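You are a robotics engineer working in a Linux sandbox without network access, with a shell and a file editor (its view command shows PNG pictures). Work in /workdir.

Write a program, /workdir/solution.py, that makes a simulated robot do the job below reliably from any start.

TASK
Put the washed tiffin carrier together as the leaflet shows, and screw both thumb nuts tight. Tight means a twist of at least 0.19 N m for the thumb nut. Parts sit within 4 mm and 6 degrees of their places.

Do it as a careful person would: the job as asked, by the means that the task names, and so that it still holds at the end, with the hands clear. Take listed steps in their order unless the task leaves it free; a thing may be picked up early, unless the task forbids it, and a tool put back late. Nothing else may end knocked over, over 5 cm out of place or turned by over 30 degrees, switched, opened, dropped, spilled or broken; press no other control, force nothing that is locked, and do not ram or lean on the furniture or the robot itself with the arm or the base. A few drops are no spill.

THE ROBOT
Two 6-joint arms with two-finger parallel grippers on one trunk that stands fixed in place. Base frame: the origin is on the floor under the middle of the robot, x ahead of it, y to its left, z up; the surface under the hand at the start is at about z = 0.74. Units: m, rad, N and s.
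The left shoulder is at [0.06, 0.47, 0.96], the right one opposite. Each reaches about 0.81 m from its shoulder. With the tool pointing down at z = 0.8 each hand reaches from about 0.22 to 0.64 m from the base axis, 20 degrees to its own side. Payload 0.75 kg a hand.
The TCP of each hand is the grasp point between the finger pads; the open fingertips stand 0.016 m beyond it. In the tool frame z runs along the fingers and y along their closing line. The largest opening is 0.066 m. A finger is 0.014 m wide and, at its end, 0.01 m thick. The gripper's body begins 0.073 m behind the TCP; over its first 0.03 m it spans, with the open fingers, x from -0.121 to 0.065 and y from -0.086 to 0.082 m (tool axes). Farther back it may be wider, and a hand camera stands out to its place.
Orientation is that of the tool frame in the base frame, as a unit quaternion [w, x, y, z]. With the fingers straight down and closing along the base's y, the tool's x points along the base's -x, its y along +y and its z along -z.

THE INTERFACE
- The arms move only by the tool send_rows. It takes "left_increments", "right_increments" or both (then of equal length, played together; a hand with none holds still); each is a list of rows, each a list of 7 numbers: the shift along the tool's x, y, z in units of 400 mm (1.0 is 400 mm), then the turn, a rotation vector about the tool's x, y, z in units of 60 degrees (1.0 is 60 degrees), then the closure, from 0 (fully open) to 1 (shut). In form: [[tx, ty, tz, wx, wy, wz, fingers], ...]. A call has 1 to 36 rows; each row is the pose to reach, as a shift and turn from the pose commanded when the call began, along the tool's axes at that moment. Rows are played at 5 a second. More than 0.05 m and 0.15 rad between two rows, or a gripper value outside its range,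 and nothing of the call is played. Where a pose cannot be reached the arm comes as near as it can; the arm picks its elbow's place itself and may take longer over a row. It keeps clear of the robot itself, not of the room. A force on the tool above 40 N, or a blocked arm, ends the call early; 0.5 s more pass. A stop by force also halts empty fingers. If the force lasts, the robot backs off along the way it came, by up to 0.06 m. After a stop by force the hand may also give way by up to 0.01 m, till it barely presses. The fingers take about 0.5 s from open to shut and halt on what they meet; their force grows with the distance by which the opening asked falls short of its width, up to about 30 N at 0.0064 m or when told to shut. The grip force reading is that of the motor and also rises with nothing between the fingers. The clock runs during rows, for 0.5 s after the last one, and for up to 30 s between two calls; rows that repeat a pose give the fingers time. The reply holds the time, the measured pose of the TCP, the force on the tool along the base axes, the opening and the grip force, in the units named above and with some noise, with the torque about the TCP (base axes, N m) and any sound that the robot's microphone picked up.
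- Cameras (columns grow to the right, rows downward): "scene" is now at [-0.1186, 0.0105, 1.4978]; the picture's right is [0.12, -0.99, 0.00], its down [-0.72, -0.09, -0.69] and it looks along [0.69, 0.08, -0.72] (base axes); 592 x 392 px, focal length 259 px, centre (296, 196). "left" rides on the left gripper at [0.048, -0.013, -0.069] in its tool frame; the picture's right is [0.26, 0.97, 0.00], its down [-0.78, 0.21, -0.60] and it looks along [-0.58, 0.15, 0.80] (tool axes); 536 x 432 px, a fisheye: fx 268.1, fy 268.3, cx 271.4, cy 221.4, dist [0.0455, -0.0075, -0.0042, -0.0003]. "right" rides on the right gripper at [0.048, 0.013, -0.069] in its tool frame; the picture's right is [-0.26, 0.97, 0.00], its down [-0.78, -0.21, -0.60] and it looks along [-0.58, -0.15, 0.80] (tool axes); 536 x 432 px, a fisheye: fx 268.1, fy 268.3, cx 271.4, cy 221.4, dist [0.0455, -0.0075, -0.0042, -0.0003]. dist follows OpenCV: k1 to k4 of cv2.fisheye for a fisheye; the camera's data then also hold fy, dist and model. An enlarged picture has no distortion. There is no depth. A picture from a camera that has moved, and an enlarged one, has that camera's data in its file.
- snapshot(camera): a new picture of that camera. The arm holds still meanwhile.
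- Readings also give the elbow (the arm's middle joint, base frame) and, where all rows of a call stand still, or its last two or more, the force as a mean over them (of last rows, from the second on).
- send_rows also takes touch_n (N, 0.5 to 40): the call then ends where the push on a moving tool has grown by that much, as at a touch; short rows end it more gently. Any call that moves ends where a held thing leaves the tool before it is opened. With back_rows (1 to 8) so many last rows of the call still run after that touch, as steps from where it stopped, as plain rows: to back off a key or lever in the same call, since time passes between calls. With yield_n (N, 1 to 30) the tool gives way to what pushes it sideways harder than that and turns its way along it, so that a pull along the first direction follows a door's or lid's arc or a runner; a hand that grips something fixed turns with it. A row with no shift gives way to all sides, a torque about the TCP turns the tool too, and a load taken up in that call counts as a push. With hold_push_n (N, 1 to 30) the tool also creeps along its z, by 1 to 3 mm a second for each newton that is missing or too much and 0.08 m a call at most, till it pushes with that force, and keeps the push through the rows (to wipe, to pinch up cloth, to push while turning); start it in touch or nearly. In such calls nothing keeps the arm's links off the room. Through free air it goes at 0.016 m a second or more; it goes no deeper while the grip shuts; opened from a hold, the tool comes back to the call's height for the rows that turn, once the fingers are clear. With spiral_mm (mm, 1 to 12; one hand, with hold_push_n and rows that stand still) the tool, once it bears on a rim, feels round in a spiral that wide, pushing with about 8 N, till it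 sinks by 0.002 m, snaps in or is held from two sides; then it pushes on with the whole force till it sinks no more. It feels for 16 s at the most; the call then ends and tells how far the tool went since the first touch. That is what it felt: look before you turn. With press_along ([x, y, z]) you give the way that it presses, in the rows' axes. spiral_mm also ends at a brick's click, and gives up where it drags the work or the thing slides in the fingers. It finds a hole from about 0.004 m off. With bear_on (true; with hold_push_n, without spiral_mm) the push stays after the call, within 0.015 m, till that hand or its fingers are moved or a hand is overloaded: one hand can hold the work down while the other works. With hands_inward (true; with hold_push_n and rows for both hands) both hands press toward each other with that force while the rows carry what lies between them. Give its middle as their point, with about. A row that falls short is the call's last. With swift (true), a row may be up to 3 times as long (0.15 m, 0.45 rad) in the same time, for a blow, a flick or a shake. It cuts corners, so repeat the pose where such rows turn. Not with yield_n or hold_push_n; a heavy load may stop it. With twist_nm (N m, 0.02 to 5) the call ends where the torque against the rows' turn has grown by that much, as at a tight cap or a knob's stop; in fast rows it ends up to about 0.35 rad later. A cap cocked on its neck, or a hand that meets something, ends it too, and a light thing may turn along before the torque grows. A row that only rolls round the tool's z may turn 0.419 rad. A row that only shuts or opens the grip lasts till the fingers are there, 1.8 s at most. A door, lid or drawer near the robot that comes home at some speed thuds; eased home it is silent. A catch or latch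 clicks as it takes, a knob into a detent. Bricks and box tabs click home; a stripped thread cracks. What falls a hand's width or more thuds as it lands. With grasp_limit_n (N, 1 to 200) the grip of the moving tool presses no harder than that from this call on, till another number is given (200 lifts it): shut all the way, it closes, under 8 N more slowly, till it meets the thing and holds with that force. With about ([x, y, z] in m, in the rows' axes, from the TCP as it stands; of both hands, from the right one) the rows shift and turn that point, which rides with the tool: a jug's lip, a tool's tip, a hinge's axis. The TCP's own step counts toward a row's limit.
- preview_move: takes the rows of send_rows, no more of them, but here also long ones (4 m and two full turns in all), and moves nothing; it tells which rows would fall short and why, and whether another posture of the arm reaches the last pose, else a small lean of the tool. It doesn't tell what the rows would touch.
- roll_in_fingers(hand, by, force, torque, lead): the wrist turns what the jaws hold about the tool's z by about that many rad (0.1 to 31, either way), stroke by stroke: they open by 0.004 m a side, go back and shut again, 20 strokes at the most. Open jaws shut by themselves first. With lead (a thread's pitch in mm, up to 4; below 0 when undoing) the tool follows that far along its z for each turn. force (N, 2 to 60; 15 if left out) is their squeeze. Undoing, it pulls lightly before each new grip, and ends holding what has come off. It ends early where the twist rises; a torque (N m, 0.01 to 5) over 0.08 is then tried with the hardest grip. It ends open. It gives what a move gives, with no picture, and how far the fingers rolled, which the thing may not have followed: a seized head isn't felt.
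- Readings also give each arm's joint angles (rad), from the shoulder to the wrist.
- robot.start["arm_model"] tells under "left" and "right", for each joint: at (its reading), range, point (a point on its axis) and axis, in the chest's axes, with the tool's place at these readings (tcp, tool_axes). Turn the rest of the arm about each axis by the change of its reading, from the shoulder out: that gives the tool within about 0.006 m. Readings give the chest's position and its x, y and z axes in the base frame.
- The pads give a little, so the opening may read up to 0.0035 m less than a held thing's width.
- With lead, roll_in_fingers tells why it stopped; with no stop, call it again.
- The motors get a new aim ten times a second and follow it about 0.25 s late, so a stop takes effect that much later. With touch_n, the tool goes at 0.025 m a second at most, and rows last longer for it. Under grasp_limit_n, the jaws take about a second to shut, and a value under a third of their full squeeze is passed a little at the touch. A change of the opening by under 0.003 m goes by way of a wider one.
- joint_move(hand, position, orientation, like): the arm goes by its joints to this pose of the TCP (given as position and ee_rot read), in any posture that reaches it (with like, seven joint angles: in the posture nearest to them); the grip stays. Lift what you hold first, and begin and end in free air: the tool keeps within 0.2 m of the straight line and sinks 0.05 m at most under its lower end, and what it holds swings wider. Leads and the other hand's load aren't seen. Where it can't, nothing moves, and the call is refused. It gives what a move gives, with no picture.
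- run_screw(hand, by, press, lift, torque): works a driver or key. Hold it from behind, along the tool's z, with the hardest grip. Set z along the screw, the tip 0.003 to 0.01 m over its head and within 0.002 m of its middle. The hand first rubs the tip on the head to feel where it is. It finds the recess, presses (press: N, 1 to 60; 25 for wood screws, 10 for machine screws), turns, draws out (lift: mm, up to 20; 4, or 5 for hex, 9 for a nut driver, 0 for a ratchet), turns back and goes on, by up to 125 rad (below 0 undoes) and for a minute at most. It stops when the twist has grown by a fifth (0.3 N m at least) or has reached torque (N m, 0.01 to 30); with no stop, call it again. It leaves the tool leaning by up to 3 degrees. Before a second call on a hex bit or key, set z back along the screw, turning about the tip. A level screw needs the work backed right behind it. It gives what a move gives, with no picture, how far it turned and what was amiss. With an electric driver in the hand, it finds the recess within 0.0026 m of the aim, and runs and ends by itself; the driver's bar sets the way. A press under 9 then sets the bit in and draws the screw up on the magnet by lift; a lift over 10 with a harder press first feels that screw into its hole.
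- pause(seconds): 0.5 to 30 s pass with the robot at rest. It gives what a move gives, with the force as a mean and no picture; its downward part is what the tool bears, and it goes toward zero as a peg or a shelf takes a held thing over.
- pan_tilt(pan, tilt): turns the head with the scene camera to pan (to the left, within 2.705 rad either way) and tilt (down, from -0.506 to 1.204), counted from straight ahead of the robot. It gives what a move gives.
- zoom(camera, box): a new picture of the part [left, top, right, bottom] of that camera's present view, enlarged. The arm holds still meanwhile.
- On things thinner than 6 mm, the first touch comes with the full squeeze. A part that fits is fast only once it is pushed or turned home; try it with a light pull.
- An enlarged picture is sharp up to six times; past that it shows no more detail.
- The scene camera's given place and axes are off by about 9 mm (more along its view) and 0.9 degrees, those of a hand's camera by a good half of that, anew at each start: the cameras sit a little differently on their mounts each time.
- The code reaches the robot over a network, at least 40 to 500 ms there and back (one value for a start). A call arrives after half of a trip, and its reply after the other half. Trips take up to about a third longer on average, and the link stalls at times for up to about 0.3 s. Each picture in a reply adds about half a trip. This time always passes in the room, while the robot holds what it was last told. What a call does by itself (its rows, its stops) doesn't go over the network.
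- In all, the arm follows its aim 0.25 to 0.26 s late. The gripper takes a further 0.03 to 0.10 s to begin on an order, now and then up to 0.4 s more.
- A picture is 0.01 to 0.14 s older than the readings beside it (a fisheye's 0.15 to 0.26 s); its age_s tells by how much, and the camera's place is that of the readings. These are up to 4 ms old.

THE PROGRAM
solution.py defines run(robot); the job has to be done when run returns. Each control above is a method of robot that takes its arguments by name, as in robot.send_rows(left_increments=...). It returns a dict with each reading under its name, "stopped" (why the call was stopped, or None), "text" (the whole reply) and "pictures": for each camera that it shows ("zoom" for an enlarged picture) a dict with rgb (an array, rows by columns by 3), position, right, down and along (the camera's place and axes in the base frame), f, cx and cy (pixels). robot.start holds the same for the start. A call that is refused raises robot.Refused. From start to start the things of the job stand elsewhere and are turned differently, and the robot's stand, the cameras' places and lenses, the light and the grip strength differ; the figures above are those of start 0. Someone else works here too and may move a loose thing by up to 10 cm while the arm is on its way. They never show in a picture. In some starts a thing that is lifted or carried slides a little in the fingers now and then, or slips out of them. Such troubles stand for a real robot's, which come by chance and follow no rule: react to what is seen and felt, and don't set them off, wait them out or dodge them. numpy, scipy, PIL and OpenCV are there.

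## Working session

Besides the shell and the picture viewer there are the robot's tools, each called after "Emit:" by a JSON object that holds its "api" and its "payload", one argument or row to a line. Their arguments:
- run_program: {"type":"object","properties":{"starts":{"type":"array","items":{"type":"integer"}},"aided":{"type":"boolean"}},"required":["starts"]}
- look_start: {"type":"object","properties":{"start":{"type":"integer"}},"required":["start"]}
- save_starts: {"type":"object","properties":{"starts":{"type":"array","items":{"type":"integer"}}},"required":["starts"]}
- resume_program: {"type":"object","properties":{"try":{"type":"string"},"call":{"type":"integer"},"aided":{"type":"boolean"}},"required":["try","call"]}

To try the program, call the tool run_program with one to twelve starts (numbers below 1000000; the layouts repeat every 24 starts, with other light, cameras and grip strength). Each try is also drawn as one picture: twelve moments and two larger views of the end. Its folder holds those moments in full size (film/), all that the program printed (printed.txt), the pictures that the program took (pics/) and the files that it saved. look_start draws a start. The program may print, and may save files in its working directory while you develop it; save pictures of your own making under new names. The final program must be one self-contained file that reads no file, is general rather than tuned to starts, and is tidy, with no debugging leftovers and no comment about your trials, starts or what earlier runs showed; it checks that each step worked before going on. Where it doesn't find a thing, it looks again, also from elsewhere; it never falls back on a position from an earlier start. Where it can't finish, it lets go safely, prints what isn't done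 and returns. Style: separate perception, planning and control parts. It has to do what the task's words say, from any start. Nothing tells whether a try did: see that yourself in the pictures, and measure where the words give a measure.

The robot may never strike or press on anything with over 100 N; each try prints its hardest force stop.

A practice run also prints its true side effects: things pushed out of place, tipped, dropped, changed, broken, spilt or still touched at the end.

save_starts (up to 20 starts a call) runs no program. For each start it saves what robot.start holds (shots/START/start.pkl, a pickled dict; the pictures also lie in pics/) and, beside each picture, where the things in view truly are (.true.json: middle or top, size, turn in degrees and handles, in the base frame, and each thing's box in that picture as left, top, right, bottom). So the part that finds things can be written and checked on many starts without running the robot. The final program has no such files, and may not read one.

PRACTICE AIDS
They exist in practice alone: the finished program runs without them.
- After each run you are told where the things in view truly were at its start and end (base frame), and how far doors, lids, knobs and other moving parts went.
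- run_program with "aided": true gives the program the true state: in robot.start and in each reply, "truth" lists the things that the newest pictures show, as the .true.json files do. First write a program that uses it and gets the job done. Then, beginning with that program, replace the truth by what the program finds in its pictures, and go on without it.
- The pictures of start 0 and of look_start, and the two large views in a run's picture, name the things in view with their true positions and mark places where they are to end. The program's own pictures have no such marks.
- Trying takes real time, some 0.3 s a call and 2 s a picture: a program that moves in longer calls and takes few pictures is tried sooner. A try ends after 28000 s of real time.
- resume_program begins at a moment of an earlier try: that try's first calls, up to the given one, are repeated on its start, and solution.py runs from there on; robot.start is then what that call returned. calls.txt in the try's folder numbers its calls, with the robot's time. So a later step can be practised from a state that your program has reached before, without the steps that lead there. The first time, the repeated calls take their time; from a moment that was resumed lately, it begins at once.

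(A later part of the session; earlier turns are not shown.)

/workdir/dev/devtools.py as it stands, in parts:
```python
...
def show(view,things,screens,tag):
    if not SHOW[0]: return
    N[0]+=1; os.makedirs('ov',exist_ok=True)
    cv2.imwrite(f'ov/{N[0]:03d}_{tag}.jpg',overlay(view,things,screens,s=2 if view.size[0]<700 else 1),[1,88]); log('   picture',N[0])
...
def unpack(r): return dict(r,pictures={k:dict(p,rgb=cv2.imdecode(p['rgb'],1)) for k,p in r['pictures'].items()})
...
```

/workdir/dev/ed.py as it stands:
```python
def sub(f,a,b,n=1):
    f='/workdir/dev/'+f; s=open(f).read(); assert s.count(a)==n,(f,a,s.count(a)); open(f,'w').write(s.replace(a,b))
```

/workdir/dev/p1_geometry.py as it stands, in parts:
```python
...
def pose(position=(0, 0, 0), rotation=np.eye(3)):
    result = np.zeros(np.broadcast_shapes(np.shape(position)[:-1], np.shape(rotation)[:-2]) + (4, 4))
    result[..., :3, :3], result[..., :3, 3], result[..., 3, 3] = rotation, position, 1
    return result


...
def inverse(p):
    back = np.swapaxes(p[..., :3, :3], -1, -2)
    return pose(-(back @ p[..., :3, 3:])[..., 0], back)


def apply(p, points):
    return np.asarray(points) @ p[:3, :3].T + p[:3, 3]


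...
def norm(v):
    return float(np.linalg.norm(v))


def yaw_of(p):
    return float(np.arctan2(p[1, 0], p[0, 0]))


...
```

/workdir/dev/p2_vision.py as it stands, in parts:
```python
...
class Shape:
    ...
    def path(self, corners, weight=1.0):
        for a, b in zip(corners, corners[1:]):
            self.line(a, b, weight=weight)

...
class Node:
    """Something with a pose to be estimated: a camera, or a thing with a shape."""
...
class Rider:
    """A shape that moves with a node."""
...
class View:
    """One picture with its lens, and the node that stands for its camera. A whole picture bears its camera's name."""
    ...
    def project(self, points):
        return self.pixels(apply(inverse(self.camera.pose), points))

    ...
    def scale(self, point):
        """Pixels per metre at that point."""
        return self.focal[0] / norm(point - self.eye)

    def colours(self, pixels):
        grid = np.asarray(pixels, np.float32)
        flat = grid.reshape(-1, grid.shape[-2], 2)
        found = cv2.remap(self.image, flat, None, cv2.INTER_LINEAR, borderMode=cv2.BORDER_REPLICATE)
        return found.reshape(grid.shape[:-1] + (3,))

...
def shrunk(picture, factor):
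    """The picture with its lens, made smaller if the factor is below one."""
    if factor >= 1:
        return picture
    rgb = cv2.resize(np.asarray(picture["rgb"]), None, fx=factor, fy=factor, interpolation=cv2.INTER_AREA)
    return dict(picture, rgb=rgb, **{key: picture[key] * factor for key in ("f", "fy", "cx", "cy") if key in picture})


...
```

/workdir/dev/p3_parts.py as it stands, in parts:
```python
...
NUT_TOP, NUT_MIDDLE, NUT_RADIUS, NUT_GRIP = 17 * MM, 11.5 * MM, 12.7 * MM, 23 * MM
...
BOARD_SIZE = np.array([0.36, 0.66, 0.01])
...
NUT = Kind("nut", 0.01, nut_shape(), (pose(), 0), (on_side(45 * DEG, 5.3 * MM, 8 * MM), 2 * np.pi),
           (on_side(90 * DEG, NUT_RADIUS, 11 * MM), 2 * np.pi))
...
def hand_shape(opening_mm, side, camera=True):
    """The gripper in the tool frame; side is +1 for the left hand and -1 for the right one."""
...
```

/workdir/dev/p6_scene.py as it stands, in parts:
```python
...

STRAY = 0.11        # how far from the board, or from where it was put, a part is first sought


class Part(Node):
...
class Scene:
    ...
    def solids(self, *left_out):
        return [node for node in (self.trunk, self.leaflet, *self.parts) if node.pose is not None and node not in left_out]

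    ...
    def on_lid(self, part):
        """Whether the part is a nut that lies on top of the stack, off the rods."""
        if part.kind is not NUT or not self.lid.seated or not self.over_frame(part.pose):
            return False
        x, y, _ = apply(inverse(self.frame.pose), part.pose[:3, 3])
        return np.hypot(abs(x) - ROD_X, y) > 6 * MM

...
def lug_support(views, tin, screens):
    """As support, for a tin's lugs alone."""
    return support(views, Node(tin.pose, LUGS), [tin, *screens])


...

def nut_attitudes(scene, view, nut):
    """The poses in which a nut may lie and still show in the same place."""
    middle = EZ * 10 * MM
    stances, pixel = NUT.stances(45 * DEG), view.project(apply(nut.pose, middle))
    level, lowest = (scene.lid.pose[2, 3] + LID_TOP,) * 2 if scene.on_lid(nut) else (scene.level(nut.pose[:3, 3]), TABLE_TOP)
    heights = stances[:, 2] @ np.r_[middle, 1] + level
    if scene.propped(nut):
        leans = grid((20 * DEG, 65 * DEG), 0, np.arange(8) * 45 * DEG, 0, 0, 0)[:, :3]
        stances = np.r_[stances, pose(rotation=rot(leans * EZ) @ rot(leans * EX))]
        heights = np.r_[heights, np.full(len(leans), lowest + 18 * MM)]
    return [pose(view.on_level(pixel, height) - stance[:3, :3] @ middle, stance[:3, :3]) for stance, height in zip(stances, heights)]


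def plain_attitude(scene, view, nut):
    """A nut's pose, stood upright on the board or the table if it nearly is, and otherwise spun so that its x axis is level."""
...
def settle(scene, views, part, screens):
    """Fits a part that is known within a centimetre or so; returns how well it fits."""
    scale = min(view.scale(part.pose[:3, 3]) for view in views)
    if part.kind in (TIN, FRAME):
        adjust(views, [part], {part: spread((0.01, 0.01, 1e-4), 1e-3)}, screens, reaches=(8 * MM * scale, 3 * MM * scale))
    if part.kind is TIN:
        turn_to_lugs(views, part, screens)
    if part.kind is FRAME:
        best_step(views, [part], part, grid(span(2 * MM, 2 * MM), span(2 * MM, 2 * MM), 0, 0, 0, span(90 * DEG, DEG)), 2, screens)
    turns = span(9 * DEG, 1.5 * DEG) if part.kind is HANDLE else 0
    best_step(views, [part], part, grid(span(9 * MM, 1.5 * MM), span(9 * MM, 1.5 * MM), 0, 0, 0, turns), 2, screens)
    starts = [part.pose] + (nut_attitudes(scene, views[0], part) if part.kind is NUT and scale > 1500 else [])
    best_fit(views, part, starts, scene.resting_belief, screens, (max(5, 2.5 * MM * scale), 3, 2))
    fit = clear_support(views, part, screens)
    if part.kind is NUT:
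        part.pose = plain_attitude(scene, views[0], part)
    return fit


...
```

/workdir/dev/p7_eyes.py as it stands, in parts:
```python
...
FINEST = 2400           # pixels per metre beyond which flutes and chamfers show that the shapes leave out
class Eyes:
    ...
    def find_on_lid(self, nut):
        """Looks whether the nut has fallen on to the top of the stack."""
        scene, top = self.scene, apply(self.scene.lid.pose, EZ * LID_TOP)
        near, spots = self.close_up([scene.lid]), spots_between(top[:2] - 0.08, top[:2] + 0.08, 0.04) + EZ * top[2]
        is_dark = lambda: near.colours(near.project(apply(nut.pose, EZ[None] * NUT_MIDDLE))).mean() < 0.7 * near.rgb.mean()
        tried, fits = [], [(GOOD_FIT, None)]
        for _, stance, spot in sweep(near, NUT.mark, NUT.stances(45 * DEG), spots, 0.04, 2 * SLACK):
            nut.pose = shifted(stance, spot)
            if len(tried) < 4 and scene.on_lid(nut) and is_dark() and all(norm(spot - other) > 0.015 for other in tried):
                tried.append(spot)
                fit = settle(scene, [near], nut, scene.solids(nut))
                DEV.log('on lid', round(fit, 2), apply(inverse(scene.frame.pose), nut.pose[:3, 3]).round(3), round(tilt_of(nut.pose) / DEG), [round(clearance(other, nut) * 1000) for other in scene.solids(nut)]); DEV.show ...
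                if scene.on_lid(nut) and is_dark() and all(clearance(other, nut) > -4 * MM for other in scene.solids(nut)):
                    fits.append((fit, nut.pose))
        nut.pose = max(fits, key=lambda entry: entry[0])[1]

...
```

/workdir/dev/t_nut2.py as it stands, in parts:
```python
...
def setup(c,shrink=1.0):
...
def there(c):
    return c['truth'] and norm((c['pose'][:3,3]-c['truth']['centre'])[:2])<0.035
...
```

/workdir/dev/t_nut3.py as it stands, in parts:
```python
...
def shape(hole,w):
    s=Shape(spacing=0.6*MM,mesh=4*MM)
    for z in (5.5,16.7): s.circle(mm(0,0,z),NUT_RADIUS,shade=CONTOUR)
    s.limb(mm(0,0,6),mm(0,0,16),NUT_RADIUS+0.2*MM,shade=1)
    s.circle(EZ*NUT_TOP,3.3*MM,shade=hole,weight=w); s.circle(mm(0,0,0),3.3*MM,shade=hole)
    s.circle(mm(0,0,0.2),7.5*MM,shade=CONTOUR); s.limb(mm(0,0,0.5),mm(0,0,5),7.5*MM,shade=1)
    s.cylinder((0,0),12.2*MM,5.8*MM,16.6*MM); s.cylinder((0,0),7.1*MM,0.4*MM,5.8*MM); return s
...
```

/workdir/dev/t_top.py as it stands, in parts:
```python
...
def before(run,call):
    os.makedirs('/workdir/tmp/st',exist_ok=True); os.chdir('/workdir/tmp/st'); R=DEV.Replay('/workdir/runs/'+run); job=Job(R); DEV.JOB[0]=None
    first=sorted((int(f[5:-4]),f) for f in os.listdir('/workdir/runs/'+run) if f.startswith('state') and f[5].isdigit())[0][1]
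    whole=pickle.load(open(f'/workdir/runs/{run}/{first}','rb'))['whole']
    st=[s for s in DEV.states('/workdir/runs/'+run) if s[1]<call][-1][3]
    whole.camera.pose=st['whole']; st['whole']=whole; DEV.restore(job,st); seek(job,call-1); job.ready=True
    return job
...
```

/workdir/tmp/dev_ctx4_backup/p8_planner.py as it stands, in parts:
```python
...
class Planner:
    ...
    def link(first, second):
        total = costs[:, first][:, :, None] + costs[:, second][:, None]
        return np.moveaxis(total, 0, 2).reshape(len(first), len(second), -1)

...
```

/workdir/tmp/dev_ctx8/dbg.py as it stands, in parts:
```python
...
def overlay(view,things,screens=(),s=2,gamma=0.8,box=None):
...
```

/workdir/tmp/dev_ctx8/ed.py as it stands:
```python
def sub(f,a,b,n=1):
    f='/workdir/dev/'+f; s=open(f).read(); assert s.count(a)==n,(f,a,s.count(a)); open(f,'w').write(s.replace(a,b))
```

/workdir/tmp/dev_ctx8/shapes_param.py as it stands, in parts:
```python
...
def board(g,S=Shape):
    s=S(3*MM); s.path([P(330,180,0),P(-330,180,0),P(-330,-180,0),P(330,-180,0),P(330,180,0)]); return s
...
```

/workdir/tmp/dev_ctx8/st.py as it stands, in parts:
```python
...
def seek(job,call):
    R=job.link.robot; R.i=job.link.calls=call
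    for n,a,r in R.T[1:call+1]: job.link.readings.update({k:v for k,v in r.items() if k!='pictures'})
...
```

```bash
cd /workdir/dev; cat p5_arm.py; cat header.txt build.py sol_dev.py t_false.py t_first.py t_top.py t_obs.py
```

```text
from p3_parts import *  #DEV
from p4_linkage import *  #DEV
from scipy.spatial.distance import cdist

# ======================================================================================
# Control 1: one arm. It learns from its camera where its tool truly is, and leads its
# soft joints by as much as weight and friction hold them back.
# ======================================================================================


class Trouble(Exception):
    """A step did not work out."""


class Resistance(Trouble):
    """A turn was ended by the twist at which it was to stop."""


class Link:
    """The robot's controls, with the newest readings."""

    def __init__(self, robot):
        self.robot, self.readings = robot, dict(robot.start)

    def call(self, control, **arguments):
        try:
            reply = getattr(self.robot, control)(**arguments)
        except self.robot.Refused as refusal:
            raise Trouble(f"{control} was refused: {refusal}")
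        self.readings.update(reply)
        self.calls = getattr(self, 'calls', 0) + 1  #DEV
        return reply


class ReadingError:
    """The nudge from the tool's read pose to its true one, as a Gaussian process over the postures."""

    DEVIATIONS = np.r_[[1.2 * DEG] * 3, [2.5 * DEG] * 3,           # offsets of the joints
                       0.15 * DEG, 0.15 * DEG, 1.5 * DEG,          # their give under weight, per N m
                       0.01, 0.01, 0.004, 0.2 * DEG, 0.2 * DEG, DEG,   # offset of the scene camera's frame
                       [MM] * 3, [0.3 * DEG] * 3]                  # error left in the hand camera's mount
    LOCAL = np.diag(np.r_[[1.2 * MM] * 3, [0.3 * DEG] * 3] ** 2)

    def __init__(self, linkage):
        self.linkage = linkage
        self.postures, self.rows, self.errors, self.noises = [], [], [], []
        self.load = 0.0
        self.weights = np.zeros(len(self.DEVIATIONS))

    def features(self, q):
        jacobian, tool = self.linkage.jacobian(q), self.linkage.tool(q)
        rigid = np.tile(np.eye(6), q.shape[:-1] + (1, 1))
        rigid[..., :3, 3:] = np.swapaxes(cross(np.eye(3), tool[..., None, :3, 3]), -1, -2)
        own = np.zeros_like(rigid)
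        own[..., :3, :3] = own[..., 3:, 3:] = tool[..., :3, :3]
        give = (jacobian * self.linkage.weight(q, self.load)[..., None, :])[..., [1, 2, 4]]
        return np.concatenate([jacobian, give, rigid, own], -1) * self.DEVIATIONS

    def _kinship(self, postures):
        return np.exp(-cdist(postures, self.postures) / 0.6)

    def _local(self, postures):
        return np.kron(self._kinship(postures), self.LOCAL)

    def learn(self, q, error, noise):
        self.postures.append(q), self.rows.extend(self.features(q)), self.errors.extend(error), self.noises.append(noise)
        rows = np.array(self.rows)
        self._inverse = np.linalg.inv(rows @ rows.T + self._local(np.array(self.postures)) + block_diag(*self.noises))
        self._pulls = self._inverse @ self.errors
        self.weights = rows.T @ self._pulls

    def at(self, q):
        """The expected nudge for each of the postures."""
        nudge = self.features(q) @ self.weights
        if self.postures:
            nudge += (self._kinship(q.reshape(-1, 6)) @ self._pulls.reshape(-1, 6) @ self.LOCAL).reshape(q.shape)
        return nudge

    def covariance(self, q):
        rows = self.features(q)
        prior = rows @ rows.T + self.LOCAL
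        if not self.postures:
            return prior
        between = rows @ np.array(self.rows).T + self._local(q[None])
        return prior - between @ self._inverse @ between.T


class Arm:
    SAG = np.array([0, 2.9, 3.0, 11, 10, 0]) * 1e-3                # rad per N m of weight
    FRICTION = np.array([5.2, 3.0, 3.0, 2.5, 2.2, 4.8]) * 1e-3     # rad
    LOAD_FRICTION = np.array([0, 1.4, 1.6, 2.5, 0, 0]) * 1e-3      # rad per N m of weight

    def __init__(self, link, name):
        self.link, self.name, self.side = link, name, 1 if name == "left" else -1
        self.linkage = Linkage(link.readings["arm_model"][name], link.readings["chest position"])
        self.error = ReadingError(self.linkage)
        self.given_mount = self.mount = inverse(self.reading) @ View(link.readings["pictures"][name]).given
        self.command, self.closure = None, 0.0      # the command is None while it is not known
        self.held, self.in_hand = None, None

    @property
    def reading(self):
        w, x, y, z = self.link.readings[self.name + "_ee_rot"]
        return pose(self.link.readings[self.name + "_position"], Rotation.from_quat([x, y, z, w]).as_matrix())

    @property
    def opening(self):
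        return max(0.0, self.link.readings[self.name + "_gripper_width"])

    twist = property(lambda self: -float(self.reading[:3, 2] @ self.link.readings[self.name + "_wrist_torque"]))  #DEV
    @property
    def joints(self):
        return self.linkage.joints(self.reading)

    @property
    def pose(self):
        return self.pose_at(self.joints)

    def pose_at(self, q):
        """Where the tool truly is at these joint readings."""
        return nudged(self.linkage.tool(q), self.error.at(q))

    def joints_for(self, goal):
        """The joint readings at which the tool truly is at the goal."""
        q = self.linkage.joints(goal)
        for _ in range(2):
            q = self.linkage.joints(nudged(goal, -self.error.at(q)))
        return q

    def hand(self, opening=None):
        return hand_shape(round((self.opening if opening is None else opening) / MM), self.side)

    def solids(self, q=None, opening=None):
        """The hand, the forearm and the upper arm in the present posture, or in any number of others."""
        q = np.atleast_2d(self.joints if q is None else q)
        elbow, wrist, _, axes = self.linkage.chain(q)
        links = [pose(elbow, axes_from(axes[:, 1], unit(end - elbow))) for end in (wrist, self.linkage.shoulder)]
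        return [Node(place, self.hand(opening)) for place in self.pose_at(q)] + [Node(place, LINK) for place in np.concatenate(links)]

    def trunk_room(self, q, opening=None):
        """How far the hand stays outside the zone round the trunk, which the robot keeps it out of by its readings."""
        tools = self.linkage.tool(q)
        x, _, z = np.moveaxis(tools[..., :3, :3] @ self.hand(opening).skin.T + tools[..., :3, 3:], -2, 0)
        return np.hypot(np.maximum(x - TRUNK_FRONT, 0), np.maximum(z - TRUNK_TOP, 0)).min() - 10 * MM

    def fix_command(self):
        """Makes the commanded pose known exactly, by commanding outright the one that holds the arm where it is."""
        q = self.joints
        self.command = self.linkage.tool(q + self.SAG * self.linkage.weight(q, self.error.load))
        x, y, z, w = Rotation.from_matrix(self.command[:3, :3]).as_quat().tolist()
        self.link.call("joint_move", hand=self.name, position=self.command[:3, 3].tolist(), orientation=[w, x, y, z],
                       like=list(self.link.readings[self.name + "_joint angles"]))

    def play(self, commands, closures=None, **options):
        """Sends the poses as rows, with the present closure unless one is given for each."""
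        closures = np.full(len(commands), self.closure) if closures is None else np.array(closures, float)
        for chunk in np.array_split(np.arange(len(commands)), 1 + (len(commands) - 1) // 36):
            relative = inverse(self.command) @ commands[chunk]
            rows = np.c_[relative[:, :3, 3] / 0.4, rotvec(relative) / (60 * DEG), closures[chunk]]
            reply = self.link.call("send_rows", **{self.name + "_increments": rows.tolist()}, **options)
            self.command, self.closure = commands[chunk[-1]], closures[chunk[-1]]
            if self.held:
                self.held.pose = self.pose @ self.in_hand
            if hindrance := reply["stopped"] or next((key for key in reply if "out of reach" in key), None):
                self.command = None
                raise (Resistance if "torque grew" in hindrance else Trouble)(f"the {self.name} arm was stopped: {hindrance}")

    def follow(self, path, speed=0.16, **options):
        """Runs from the present posture through the postures of the path, and eases in at its end."""
        path = np.r_[self.joints[None], path]
        path = resampled(path, np.abs(np.diff(path, axis=0)).max(1) / 0.02)
        tools = self.linkage.tool(path)
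        steps = difference(tools[1:], tools[:-1])
        lengths = np.maximum(np.linalg.norm(steps[:, :3], axis=1) / (0.2 * speed), np.linalg.norm(steps[:, 3:], axis=1) / 0.11)
        rows = resampled(path, lengths, ease=True)[1:]
        moves = np.diff(np.r_[path[:1], rows], axis=0)
        sliding = np.sign(moves) * (np.abs(rows - path[0]).max(0) > 0.0008)
        rows, sliding = np.r_[rows, rows[-1:], rows[-1:]], np.r_[sliding, sliding[-1:], np.zeros((1, 6))]
        weight = self.linkage.weight(rows, self.error.load)
        leads = self.SAG * weight + sliding * (self.FRICTION + self.LOAD_FRICTION * np.abs(weight))
        self.play(self.linkage.tool(rows + leads), **options)

    def straight(self, start, goal):
        """The postures along a straight line between two poses."""
        step = difference(goal, start)
        count = int(max(norm(step[:3]) / 0.01, norm(step[3:]) / 0.1)) + 1
        return self.joints_for(nudged(start, np.outer(np.arange(1, count + 1) / count, step)))

    def move(self, *goals, speed=0.06):
        path = np.concatenate([self.straight(*leg) for leg in zip((self.pose,) + goals, goals)])
        if self.linkage.room(path).min() < 0:
            raise Trouble(f"the {self.name} arm cannot reach that far")
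        self.follow(path, speed)

    def grip(self, opening, **options):
        self.closure = float(np.clip(1 - opening / WIDEST, 0, 1))
        self.play(np.array([self.command] * 2), **options)

    def feel_for_hole(self):
        """Presses what the hand holds straight down and feels round till it sinks."""
        self.link.call("send_rows", **{self.name + "_increments": [[0, 0, 0, 0, 0, 0, self.closure]] * 4},
                       hold_push_n=4, spiral_mm=4, press_along=(-self.command[2, :3]).tolist())
        self.fix_command()
        self.held.pose = self.pose @ self.in_hand

    def hold(self, part):
        """Notes that the hand now carries the part, or nothing."""
        self.error.load = part.kind.mass if part else 0.0
        self.held, self.in_hand = part, part and inverse(self.pose) @ part.pose


def resampled(path, lengths, ease=False):
    """Points along a path whose legs have these lengths, at most one unit apart."""
    along = np.r_[0, np.cumsum(lengths + 1e-9)]
    if ease:
        count = int(along[-1]) + 4
        pace = np.minimum(1, np.minimum(0.45 * np.arange(1, count + 1), 0.3 * np.arange(count, 0, -1) - 0.15))
        marks = np.r_[0, np.cumsum(pace)] / pace.sum() * along[-1]
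    else:
        marks = np.union1d(along, np.arange(along[-1]))
    return np.stack([np.interp(marks, along, values) for values in path.T], 1)
"""Puts a tiffin carrier together as its leaflet shows, and screws both thumb nuts tight.

Perception fits edge models of the parts to the pictures of all three cameras. Planning picks
the grasps, the frame's place and the arms' ways. Control moves the soft arms, corrects them by
sight, checks each step, and takes the job up again from a new look when a step has failed.
"""

"""Joins dev/p1..p9 into one tidy file."""
import glob,re,sys,ast
imports=[]; body=[]
for f in sorted(glob.glob('/workdir/dev/p[1-9]_*.py')):
    L=[l.rstrip() for l in open(f) if '#DEV' not in l]
    imports+=[l for l in L if re.match(r'(import|from) ',l)]
    body.append('\n'.join(l for l in L if not re.match(r'(import|from) ',l)).strip())
froms={}; plain=set()
for l in imports:
    m=re.match(r'from (\S+) import (.*)',l)
    if m: froms.setdefault(m[1],set()).update(x.strip() for x in m[2].split(','))
    else: plain.add(l)
line=lambda k:f"from {k} import {', '.join(sorted(froms[k]))}"
head=[line(k) for k in sorted(froms) if not k.startswith('scipy')]+['']+sorted(plain)+[line(k) for k in sorted(froms) if k.startswith('scipy')]
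text=open('/workdir/dev/header.txt').read()+'\n'.join(head)+'\n\n'+'\n\n\n'.join(body)+'\n'
text=re.sub(r'\n{4,}','\n\n\n',text)
ast.parse(text); assert 'DEV' not in text.replace('DEVIATIONS','')
out=sys.argv[1] if len(sys.argv)>1 else '/workdir/solution.py'
open(out,'w').write(text); print(out,len(text.splitlines()),'lines, longest',max(map(len,text.splitlines())))
import sys,os; os.environ['OMP_NUM_THREADS']=os.environ['OPENBLAS_NUM_THREADS']='1'; sys.path.insert(0,'/workdir/dev')
import p8_planner,p7_eyes,p6_scene,p2_vision
from p9_job import *
for m in (p8_planner,p7_eyes,p6_scene,p2_vision): m.print=lambda *a,**k:DEV.log(*a)
"""Refits every nut candidate that a hand's search looked at closely."""
from t_obs import *
import re
from t_nut2 import tile,sheet
ims=[]; T=[];F=[]
for run in sorted(os.listdir('/workdir/runs')):
    if run[:3] not in ('035','038','039') or not os.path.exists(f'/workdir/runs/{run}/states.pkl'): continue
    L=re.findall(r'#(\d+) +nut sweep \S+ fit (\S+) \[([^\]]*)\] (\d+)',open(f'/workdir/runs/{run}/log.txt').read())
    os.chdir('/workdir/tmp/st'); R=DEV.Replay('/workdir/runs/'+run); L=[l for l in L if R.T[int(l[0])][1].get('camera')!='scene']
    if not L: continue
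    job=Job(R); DEV.JOB[0]=None; ST=list(DEV.states('/workdir/runs/'+run)); S=job.scene
    whole=pickle.load(open(f'/workdir/runs/{run}/'+sorted((int(f[5:-4]),f) for f in os.listdir('/workdir/runs/'+run) if f.startswith('state') and f[5].isdigit())[0][1],'rb'))['whole']
    for call,old,xyz,tilt in L[:9]:
        call=int(call); st=dict(([s for s in ST if s[1]>call] or ST[-1:])[0][3]); whole.camera.pose=st['whole'] if isinstance(st['whole'],np.ndarray) else whole.camera.pose; st['whole']=whole; DEV.restore(job,st); seek(job,call)
        arm=job.arms[R.T[call][1]['camera']=='right']; nut=Part(NUT); xyz=np.array(xyz.split(),float); nut.pose=pose(np.r_[xyz[:2],S.level(xyz)])
        p=DEV.unpack(R.T[call][2])['pictures']['zoom']; cam=Node(arm.pose@arm.mount); v=View(shrunk(p,FINEST*norm(xyz-cam.pose[:3,3])/p['f']),cam)
        v.screens.append(Rider(cam,inverse(arm.mount),hand_shape(round(arm.opening/MM),arm.side,camera=False)))
        fit=settle(S,[v],nut,[S.trunk]); tr=[t for t in job.link.readings['truth'] if t['name']=='thumb nut' and norm((nut.pose[:3,3]-t['centre'])[:2])<0.035]
        (T if tr else F).append(round(fit,2))
        if (fit>0.52)!=bool(tr) or tr and fit<0.7: ims.append(tile(v,nut,'%s %s>%.2f %s'%(run[9:],old,fit,'T'*bool(tr))))
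print('true',sorted(T)); print('false',sorted(F)[::-1][:25],len(F)); sheet(ims)
"""Replays the first survey of runs with the present code; prints tin errors against the recorded program's."""
import os; os.environ['OMP_NUM_THREADS']=os.environ['OPENBLAS_NUM_THREADS']='1'
import sys,time,pickle,io,contextlib,re; from p9_job import *
DEV.SHOW[0]=False; DEV.log=lambda *a:None
os.chdir('/workdir/tmp/st')
for run in sys.argv[1:]:
    R=DEV.Replay('/workdir/runs/'+run); job=Job(R); DEV.JOB[0]=None; buf=io.StringIO()
    with contextlib.redirect_stdout(buf):
        try: job.get_ready(); job.check_scene()
        except DEV.End as e: print('END',e)
    tr=[t for t in R.start['truth'] if t['name']=='food tin']; S=job.scene; out=[]
    for t in S.tins:
        if t.pose is None: out.append('miss'); continue
        T=min(tr,key=lambda u:norm(t.pose[:2,3]-u['centre'][:2])); out.append('%.0fmm %.0fdeg'%(norm(t.pose[:2,3]-T['centre'][:2])*1000,wrap(yaw_of(t.pose)-T['yaw']*DEG,np.pi)/DEG))
    print(run,out,re.findall(r'tin sweep \S+ fit (\S+)',buf.getvalue()),'END' in buf.getvalue(),flush=True)
import os; os.environ['OMP_NUM_THREADS']=os.environ['OPENBLAS_NUM_THREADS']='1'
import sys,time,pickle; from p9_job import *; from dbg import fmt,overlay
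from st import seek
DEV.SHOW[0]=False; DEV.log=print
np.set_printoptions(linewidth=200,suppress=True,precision=3)
def before(run,call):
    os.makedirs('/workdir/tmp/st',exist_ok=True); os.chdir('/workdir/tmp/st'); R=DEV.Replay('/workdir/runs/'+run); job=Job(R); DEV.JOB[0]=None
    first=sorted((int(f[5:-4]),f) for f in os.listdir('/workdir/runs/'+run) if f.startswith('state') and f[5].isdigit())[0][1]
    whole=pickle.load(open(f'/workdir/runs/{run}/{first}','rb'))['whole']
    st=[s for s in DEV.states('/workdir/runs/'+run) if s[1]<call][-1][3]
    whole.camera.pose=st['whole']; st['whole']=whole; DEV.restore(job,st); seek(job,call-1); job.ready=True
    return job
if __name__=='__main__':
    ims=[]; DEV.show=lambda v,t,s,tag:ims.append(cv2.resize(overlay(v,t,s,s=1),(390,258)))
    for run,call,k in (('038_start46',341,None),('038_start100',700,None)):
        job=before(run,call); S=job.scene
        for a in job.arms: a.hold(None)
        nut=[n for n in S.nuts if not n.seated and n.pose is not None and S.over_frame(n.pose)][0]; nut.lose()
        t=time.process_time(); job.eyes.find_on_lid(nut); print(run,nut.pose is not None and apply(nut.pose,EZ*0.0085),time.process_time()-t)
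        print([ (u['centre'],u.get('tilt')) for u in job.link.readings['truth'] if 'nut' in u['name']])
        if nut.pose is not None:
            tr=job.planner.try_transfer(nut,seat_poses(S,nut),seats=True); print(tr and (tr.arm.name,tr.seats,tr.cost))
    job=before('038_start100',218); S=job.scene
    for a in job.arms: a.hold(None)
    t=time.process_time(); job.eyes.find_on_frame(S.tins[1]); print(time.process_time()-t)
    ims+=[ims[0]*0]*(-len(ims)%4)
    cv2.imwrite('/workdir/tmp/m.png',np.vstack([np.hstack(ims[k:k+4]) for k in range(0,len(ims),4)]))
"""Replays observe steps whose first focus is of a kind; logs fits and, for tins, the lugs' support."""
import os; os.environ['OMP_NUM_THREADS']=os.environ['OPENBLAS_NUM_THREADS']='1'
import sys,time,pickle; from p9_job import *; from dbg import fmt,overlay
from st import seek
DEV.SHOW[0]=False; DEV.log=lambda *a:None
def steps(run,kind):
    os.chdir('/workdir/tmp/st'); R=DEV.Replay('/workdir/runs/'+run); job=Job(R); DEV.JOB[0]=None
    first=sorted((int(f[5:-4]),f) for f in os.listdir('/workdir/runs/'+run) if f.startswith('state') and f[5].isdigit())[0][1]
    whole=pickle.load(open(f'/workdir/runs/{run}/{first}','rb'))['whole']
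    for tag,call,info,st in DEV.states('/workdir/runs/'+run):
        if not info['focus'] or job.scene.parts[info['focus'][0]].kind is not kind: continue
        whole.camera.pose=st['whole']; st['whole']=whole; DEV.restore(job,st); seek(job,call)
        yield job,call,[job.arms[k] for k in info['arms']],[job.scene.parts[k] for k in info['focus']],info['head']
if __name__=='__main__':
    V=[]; DEV.show=lambda v,*a:V.append(v)
    for run in sys.argv[1:]:
        out=[]
        for job,call,arms,focus,head in steps(run,TIN):
            V.clear(); f=job.eyes.observe(arms,focus,head)[0]; t=focus[0]; l,n=lug_support(V,t,job.scene.solids(t))
            out.append('%d:%s %.2f %.2f/%d'%(call,'EHL'[len(V)//2],f,l,n))
        print(run,' | '.join(out),flush=True)
```

View /workdir/tmp/m.png

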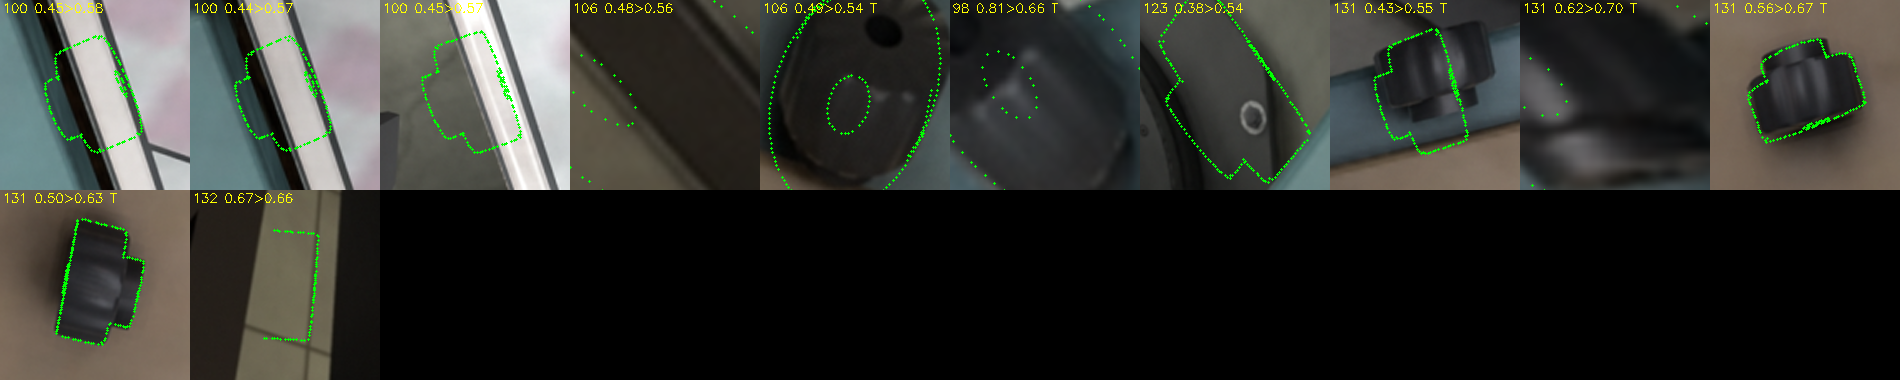

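```bash
cd /workdir/dev; cat t_nut2.py; cat tp.sh; cat ../tmp/mock/t2.py | head -40; grep -n "tin sweep\|on frame\|TROUBLE\|=====" ../runs/039_start129/log.txt | head -30
```

```text
import os; os.environ['OMP_NUM_THREADS']=os.environ['OPENBLAS_NUM_THREADS']='1'
import sys,time,pickle,glob; from p9_job import *; from dbg import overlay
import p6_scene
DEV.SHOW[0]=False; DEV.log=lambda *a:None
C=[c for f in sorted(glob.glob('/workdir/tmp/nuts/*.pkl')) for c in pickle.load(open(f,'rb'))]
def setup(c,shrink=1.0):
    S=Scene(); S.board.pose=c['board']; S.trunk.pose=c['trunk']
    for p,x in zip(S.parts,c['poses']): p.pose=x
    p=dict(c['pic'],rgb=cv2.imdecode(c['pic']['rgb'],1))
    if shrink!=1:
        p['rgb']=cv2.resize(p['rgb'],None,fx=shrink,fy=shrink,interpolation=cv2.INTER_AREA)
        for k in ('f','fy','cx','cy'):
            if k in p: p[k]=p[k]*shrink
    v=View(p,Node(c['cam'])); v.screens.append(Rider(v.camera,inverse(c['mount']),hand_shape(round(c['opening']/MM),c['side'],camera=False)))
    return S,v,S.parts[c['k']]
def there(c):
    return c['truth'] and norm((c['pose'][:3,3]-c['truth']['centre'])[:2])<0.035
def tile(v,nut,text,size=190):
    c=v.project(apply(nut.pose,EZ*0.01)); h=0.024*v.scale(nut.pose[:3,3]); s=size/2/h
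    im=cv2.warpAffine(np.clip(v.rgb,0,255).astype('uint8')[...,::-1].copy(),np.array([[s,0,size/2-s*c[0]],[0,s,size/2-s*c[1]]]),(size,size),flags=cv2.INTER_CUBIC)
    for q in Outline(v,nut,[],gap=2).pixels: cv2.circle(im,tuple(int(x) for x in (q-c)*s+size/2),1,(0,255,0),-1)
    cv2.putText(im,text,(2,12),0,0.42,(0,255,255),1); return im
def sheet(ims,out='/workdir/tmp/m.png',cols=10):
    ims=ims+[ims[0]*0]*(-len(ims)%cols); cv2.imwrite(out,np.vstack([np.hstack(ims[k:k+cols]) for k in range(0,len(ims),cols)]))
if __name__=='__main__':
    shrink=float(sys.argv[1]); res=[]; ims=[]
    for i,c in enumerate(C):
        S,v,nut=setup(c,shrink); fit=settle(S,[v],nut,S.solids(nut)); t=c['truth']['tilt'] if there(c) else None
        res.append((i,fit,tilt_of(nut.pose)/DEG,t,v.scale(nut.pose[:3,3]))); ims.append(tile(v,nut,'%d %.2f %d/%s'%(i,fit,tilt_of(nut.pose)/DEG,t)))
    pickle.dump((res,ims),open(f'/workdir/tmp/nutres_{shrink}.pkl','wb'))
    P=[r for r in res if r[3] is not None]; N=[r for r in res if r[3] is None]
    print(shrink,'there',len(P),'fit pct',np.percentile([r[1] for r in P],[0,3,10,25,50]).round(2),'below',sum(r[1]<0.58 for r in P),'wrong tilt',[(r[0],int(r[2]),r[3]) for r in P if abs(r[2]-r[3])>20],'\n  absent',sorted(round(r[1],2) for r in N)[::-1],'scale',np.percentile([r[4] for r in res],[0,50,100]).round())
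#!/bin/bash
# tp.sh layouts... : runs t_plan on two cores
export OMP_NUM_THREADS=1 OPENBLAS_NUM_THREADS=1; cd /workdir/dev
printf '%s\n' "$@" | xargs -P 2 -I{} sh -c 'timeout 400 python3 t_plan.py {} 2>&1 | tail -14'
import sys; sys.path.insert(0,'/workdir/dev')
import mock,p9_job,p8_planner
from p9_job import *
p8_planner.print=lambda *a,**k:None
DEV.checkpoint=lambda j:0
job,M=mock.make(Job,DEV.Recorder,'035_start81',410,count=(5.52,5.52),seat=(6.05,6.05))
work(job); print(job.left_undone(),M.count,M.n,M.t)
DEV.probe(vars(p9_job))
6:  15.1 #11   tin sweep 0.00 fit 0.81 [ 0.575 -0.401  0.751] 0
8:  15.1 #12   tin sweep 0.00 fit 0.82 [0.545 0.054 0.751] 0
10:  15.1 #13   tin sweep 0.00 fit 0.79 [0.358 0.139 0.751] 0
19:  15.1 #18   tin sweep 0.00 fit 0.81 [ 0.574 -0.399  0.75 ] 0
21:  15.1 #19   tin sweep 0.00 fit 0.82 [0.543 0.055 0.751] 0
23:  15.1 #20   tin sweep 0.00 fit 0.79 [0.357 0.14  0.751] 0
49:  71.1 #36 ===== frame
106: 120.5 #52 ===== tin
151: 203.1 #83 ===== tin
197: 277.9 #115 ===== tin
203: 293.2 #121   tin sweep 0.00 fit 0.61 [0.553 0.007 0.751] 1
249: 366.4 #153 ===== lid
294: 439.3 #186 ===== handle
339: 508.4 #218 ===== nut
475: 782.3 #315 ===== nut
633:1099.8 #423 ===== tighten
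671:1150.7 #452 ===== tighten
709:1200.8 #483 ===== tighten
747:1248.5 #513 ===== tighten
```

```bash
cd /workdir/dev; cat > /tmp/e1.py <<'EOF'
import sys; sys.path.insert(0,'/workdir/dev')
from ed import sub
sub('p6_scene.py','''def nut_attitudes(scene, view, nut):''','''def darkness(view, thing):
    """By what share the picture is darker on a small thing than round it."""
    pixels = view.project(apply(thing.pose, thing.shape.skin))
    on_it, round_it = (np.median(view.colours(pixels.mean(0) + scale * (pixels - pixels.mean(0))).sum(1)) for scale in (0.8, 2.2))
    return 1 - on_it / (round_it + 1)


def nut_attitudes(scene, view, nut):''')
EOF
python /tmp/e1.py
cat > t_dark.py <<'EOF'
from t_nut2 import *
P=[];N=[];M=[]
for i,c in enumerate(C):
    S,v,nut=setup(c,1.0); 
    nut.pose=c['pose']
    if there(c):
        M.append(apply(inverse(S.board.pose),np.array(c['truth']['centre']))[0]+BOARD_SIZE[0]/2)
        if i%2: continue
    S,v,nut=setup(c,min(1,FINEST/v.scale(nut.pose[:3,3]))); fit=settle(S,[v],nut,S.solids(nut))
    (P if there(c) else N).append((round(float(darkness(v,nut)),2),round(fit,2)))
print(len(P),sorted(P)[:25]); print(sorted(N,key=lambda e:-e[1])[:20]); print(np.sort(M)[:10].round(3))
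EOF
sed -i 's/(T if tr else F).append(round(fit,2))/(T if tr else F).append((round(fit,2),round(float(darkness(v,nut)),2),round(float(apply(inverse(S.board.pose),nut.pose[:3,3])[0]+0.18),3)))/' t_false.py
(time python t_dark.py) > /tmp/o1.txt 2>&1 & python t_false.py 2>&1 | tail -3; wait; cat /tmp/o1.txt
```

```text
true [(0.54, 0.61, -0.011), (0.55, 0.37, -0.009), (0.63, 0.58, 0.147), (0.66, 0.63, -0.018), (0.67, 0.57, 0.147), (0.7, 0.59, -0.012), (0.7, 0.65, -0.013), (0.72, 0.57, -0.004), (0.73, 0.49, 0.053), (0.75, 0.5, 0.033), (0.76, 0.38, 0.389), (0.77, 0.37, 0.39), (0.77, 0.63, -0.013), (0.79, 0.52, 0.035), (0.79, 0.55, 0.035), (0.81, 0.67, -0.009)]
false [(0.66, -1.94, -0.039), (0.58, 0.16, 0.014), (0.57, 0.2, -0.005), (0.57, 0.15, -0.093), (0.56, 0.57, -0.043), (0.54, 0.2, -0.032), (0.51, 0.06, 0.184), (0.51, -0.04, 0.001), (0.48, 0.07, -0.114), (0.47, 0.07, -0.068), (0.46, 0.47, -0.043), (0.45, 0.59, -0.036), (0.45, -0.02, -0.039), (0.43, -0.01, -0.035), (0.42, 0.01, 0.018), (0.39, 0.01, -0.034), (0.37, 0.23, -0.031), (0.37, 0.01, -0.048), (0.36, 0.41, -0.032), (0.36, 0.01, 0.345), (0.35, -0.86, -0.063), (0.33, -0.03, -0.04), (0.29, -0.28, 0.146), (0.27, 0.15, -0.042), (0.23, -0.02, -0.013)] 31
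92 [(0.12, 0.81), (0.21, 0.8), (0.23, 0.75), (0.24, 0.78), (0.24, 0.8), (0.24, 0.82), (0.25, 0.81), (0.25, 0.82), (0.26, 0.82), (0.27, 0.72), (0.28, 0.8), (0.28, 0.81), (0.3, 0.75), (0.3, 0.8), (0.3, 0.83), (0.31, 0.75), (0.31, 0.77), (0.31, 0.82), (0.32, 0.81), (0.33, 0.76), (0.33, 0.79), (0.33, 0.82), (0.34, 0.76), (0.34, 0.78), (0.35, 0.76)]
[(-0.05, 0.48), (0.02, 0.48), (-0.05, 0.47), (-0.1, 0.46), (0.09, 0.41), (-0.06, 0.34), (-0.04, 0.24), (0.03, 0.19), (0.01, 0.16), (-0.02, 0.13), (-0.01, 0.12), (0.03, 0.08)]
[-0.041 -0.036 -0.036 -0.033 -0.025 -0.024 -0.024 -0.024 -0.021 -0.021]

real	0m56.190s
user	0m55.104s
sys	0m1.262s
```

```bash
cd /workdir/dev; cat > /tmp/e1.py <<'EOF'
import sys; sys.path.insert(0,'/workdir/dev')
from ed import sub
sub('p6_scene.py','''    if part.kind is NUT:
        part.pose = plain_attitude(scene, views[0], part)
    return fit''','''    if part.kind is NUT:
        fit -= 0.3 * max(0.0, DARK - darkness(views[0], part))
        part.pose = plain_attitude(scene, views[0], part)
    return fit''')
sub('p6_scene.py','''STRAY = 0.11        # how far from the board, or from where it was put, a part is first sought
''','''STRAY = 0.11        # how far from the board, or from where it was put, a part is first sought
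DARK = 0.3          # the share by which a black nut is expected to be darker than what it lies on
''')
sub('p7_eyes.py','''        is_dark = lambda: near.colours(near.project(apply(nut.pose, EZ[None] * NUT_MIDDLE))).mean() < 0.7 * near.rgb.mean()
''','''        plausible = lambda: scene.on_lid(nut) and darkness(near, nut) > DARK
''')
sub('p7_eyes.py','if len(tried) < 4 and scene.on_lid(nut) and is_dark() and all(','if len(tried) < 4 and plausible() and all(')
sub('p7_eyes.py','if scene.on_lid(nut) and is_dark() and all(clearance','if plausible() and all(clearance')
EOF
python /tmp/e1.py
cat > t_lug.py <<'EOF'
from t_top import *
ims=[]; DEV.show=lambda v,t,s,tag:ims.append(cv2.resize(overlay(v,t,s,s=1),(592,392)))
job=before('039_start129',121); S=job.scene
R=job.link.robot
p=DEV.unpack(R.T[121][2])['pictures']['zoom']; print(R.T[121][1]); arm=job.arms[R.T[121][1]['camera']=='right']; seek(job,121)
cam=Node(arm.pose@arm.mount); tin=S.tins[2]; xyz=np.array([0.553,0.007,0.751]); tin.pose=pose(xyz)
v=View(shrunk(p,FINEST*norm(xyz-cam.pose[:3,3])/p['f']),cam); v.screens.append(Rider(cam,inverse(arm.mount),hand_shape(round(arm.opening/MM),arm.side,camera=False)))
t=time.process_time(); fit=settle(S,[v],tin,S.solids(tin)); print(fit,tin.pose[:3,3],yaw_of(tin.pose)/DEG,lug_support([v],tin,S.solids(tin)),time.process_time()-t)
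print([(u['centre'],u['yaw']) for u in job.link.readings['truth'] if 'tin' in u['name']])
DEV.show(v,[tin],[],''); cv2.imwrite('/workdir/tmp/m2.png',ims[0])
EOF
python t_lug.py 2>&1 | tail & python t_top.py 2>&1 | tail -20; wait
```

```text
{'camera': 'left', 'box': [211.80852629699928, 103.35813526345503, 438.2319627655763, 285.84866614857685]}
   lugs [np.float64(-0.6), np.float64(-0.8), np.float64(-2.1), np.float64(-1.9), np.float64(-0.9), np.float64(-1.0), np.float64(2.9), np.float64(4.4), np.float64(-0.3), np.float64(-1.4), np.float64(0.5), np.float64(-1.5)]
0.7555352241376935 [0.554 0.007 0.752] 99.47771809129905 (0.8125542337382387, 120) 0.4267441900000001
[([0.352, -0.036, 0.783], 95.0), ([0.353, -0.036, 0.833], -84.0), ([0.544, -0.006, 0.777], -82.0), ([0.342, -0.426, 0.766], -68.0)]
on lid 0.71 [0.062 0.003 0.173] 12 [214, 108, 67, 13, 63, 8, 0, 4, 233]
on lid 0.6 [ 0.002 -0.01   0.162] 19 [226, 105, 45, 2, 52, -9, 57, 20, 197]
on lid 0.7 [0.067 0.012 0.171] 50 [199, 114, 67, 8, 57, 5, 6, 1, 231]
on lid 0.71 [ 0.021 -0.045  0.169] 44 [273, 72, 59, 6, 56, 1, 59, 27, 231]
038_start46 [0.444 0.041 0.927] 2.473596519
[([0.269, -0.099, 0.758], 0), ([0.384, 0.08, 0.93], 26)]
   plan nut [(0, 170, 0, 21)] [1.16, 1.0] 197
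('left', True, np.float64(2.155968676820491))
on lid 0.79 [-0.059 -0.005  0.176] 47 [224, 116, 13, 63, 68, 8, 1, 3, 92]
on lid 0.56 [ 0.068 -0.005  0.169] 51 [234, 138, 8, 55, 65, 5, -1, -1, -5]
on lid 0.47 [ 0.009 -0.009  0.167] 65 [236, 118, 0, 50, 50, -8, 60, 23, 50]
on lid 0.71 [-0.06   0.007  0.167] 15 [222, 123, 7, 57, 60, 2, 0, -1, 93]
038_start100 [ 0.391 -0.037  0.934] 1.6665781639999997
[([0.391, -0.043, 0.93], 27), ([0.4, 0.091, 0.929], 0)]
None
on frame tin (0.806372490540182, 821) (array([0.003, 0.002, 0.087]), 0.03733715203547394)
0.8774649920000002
```

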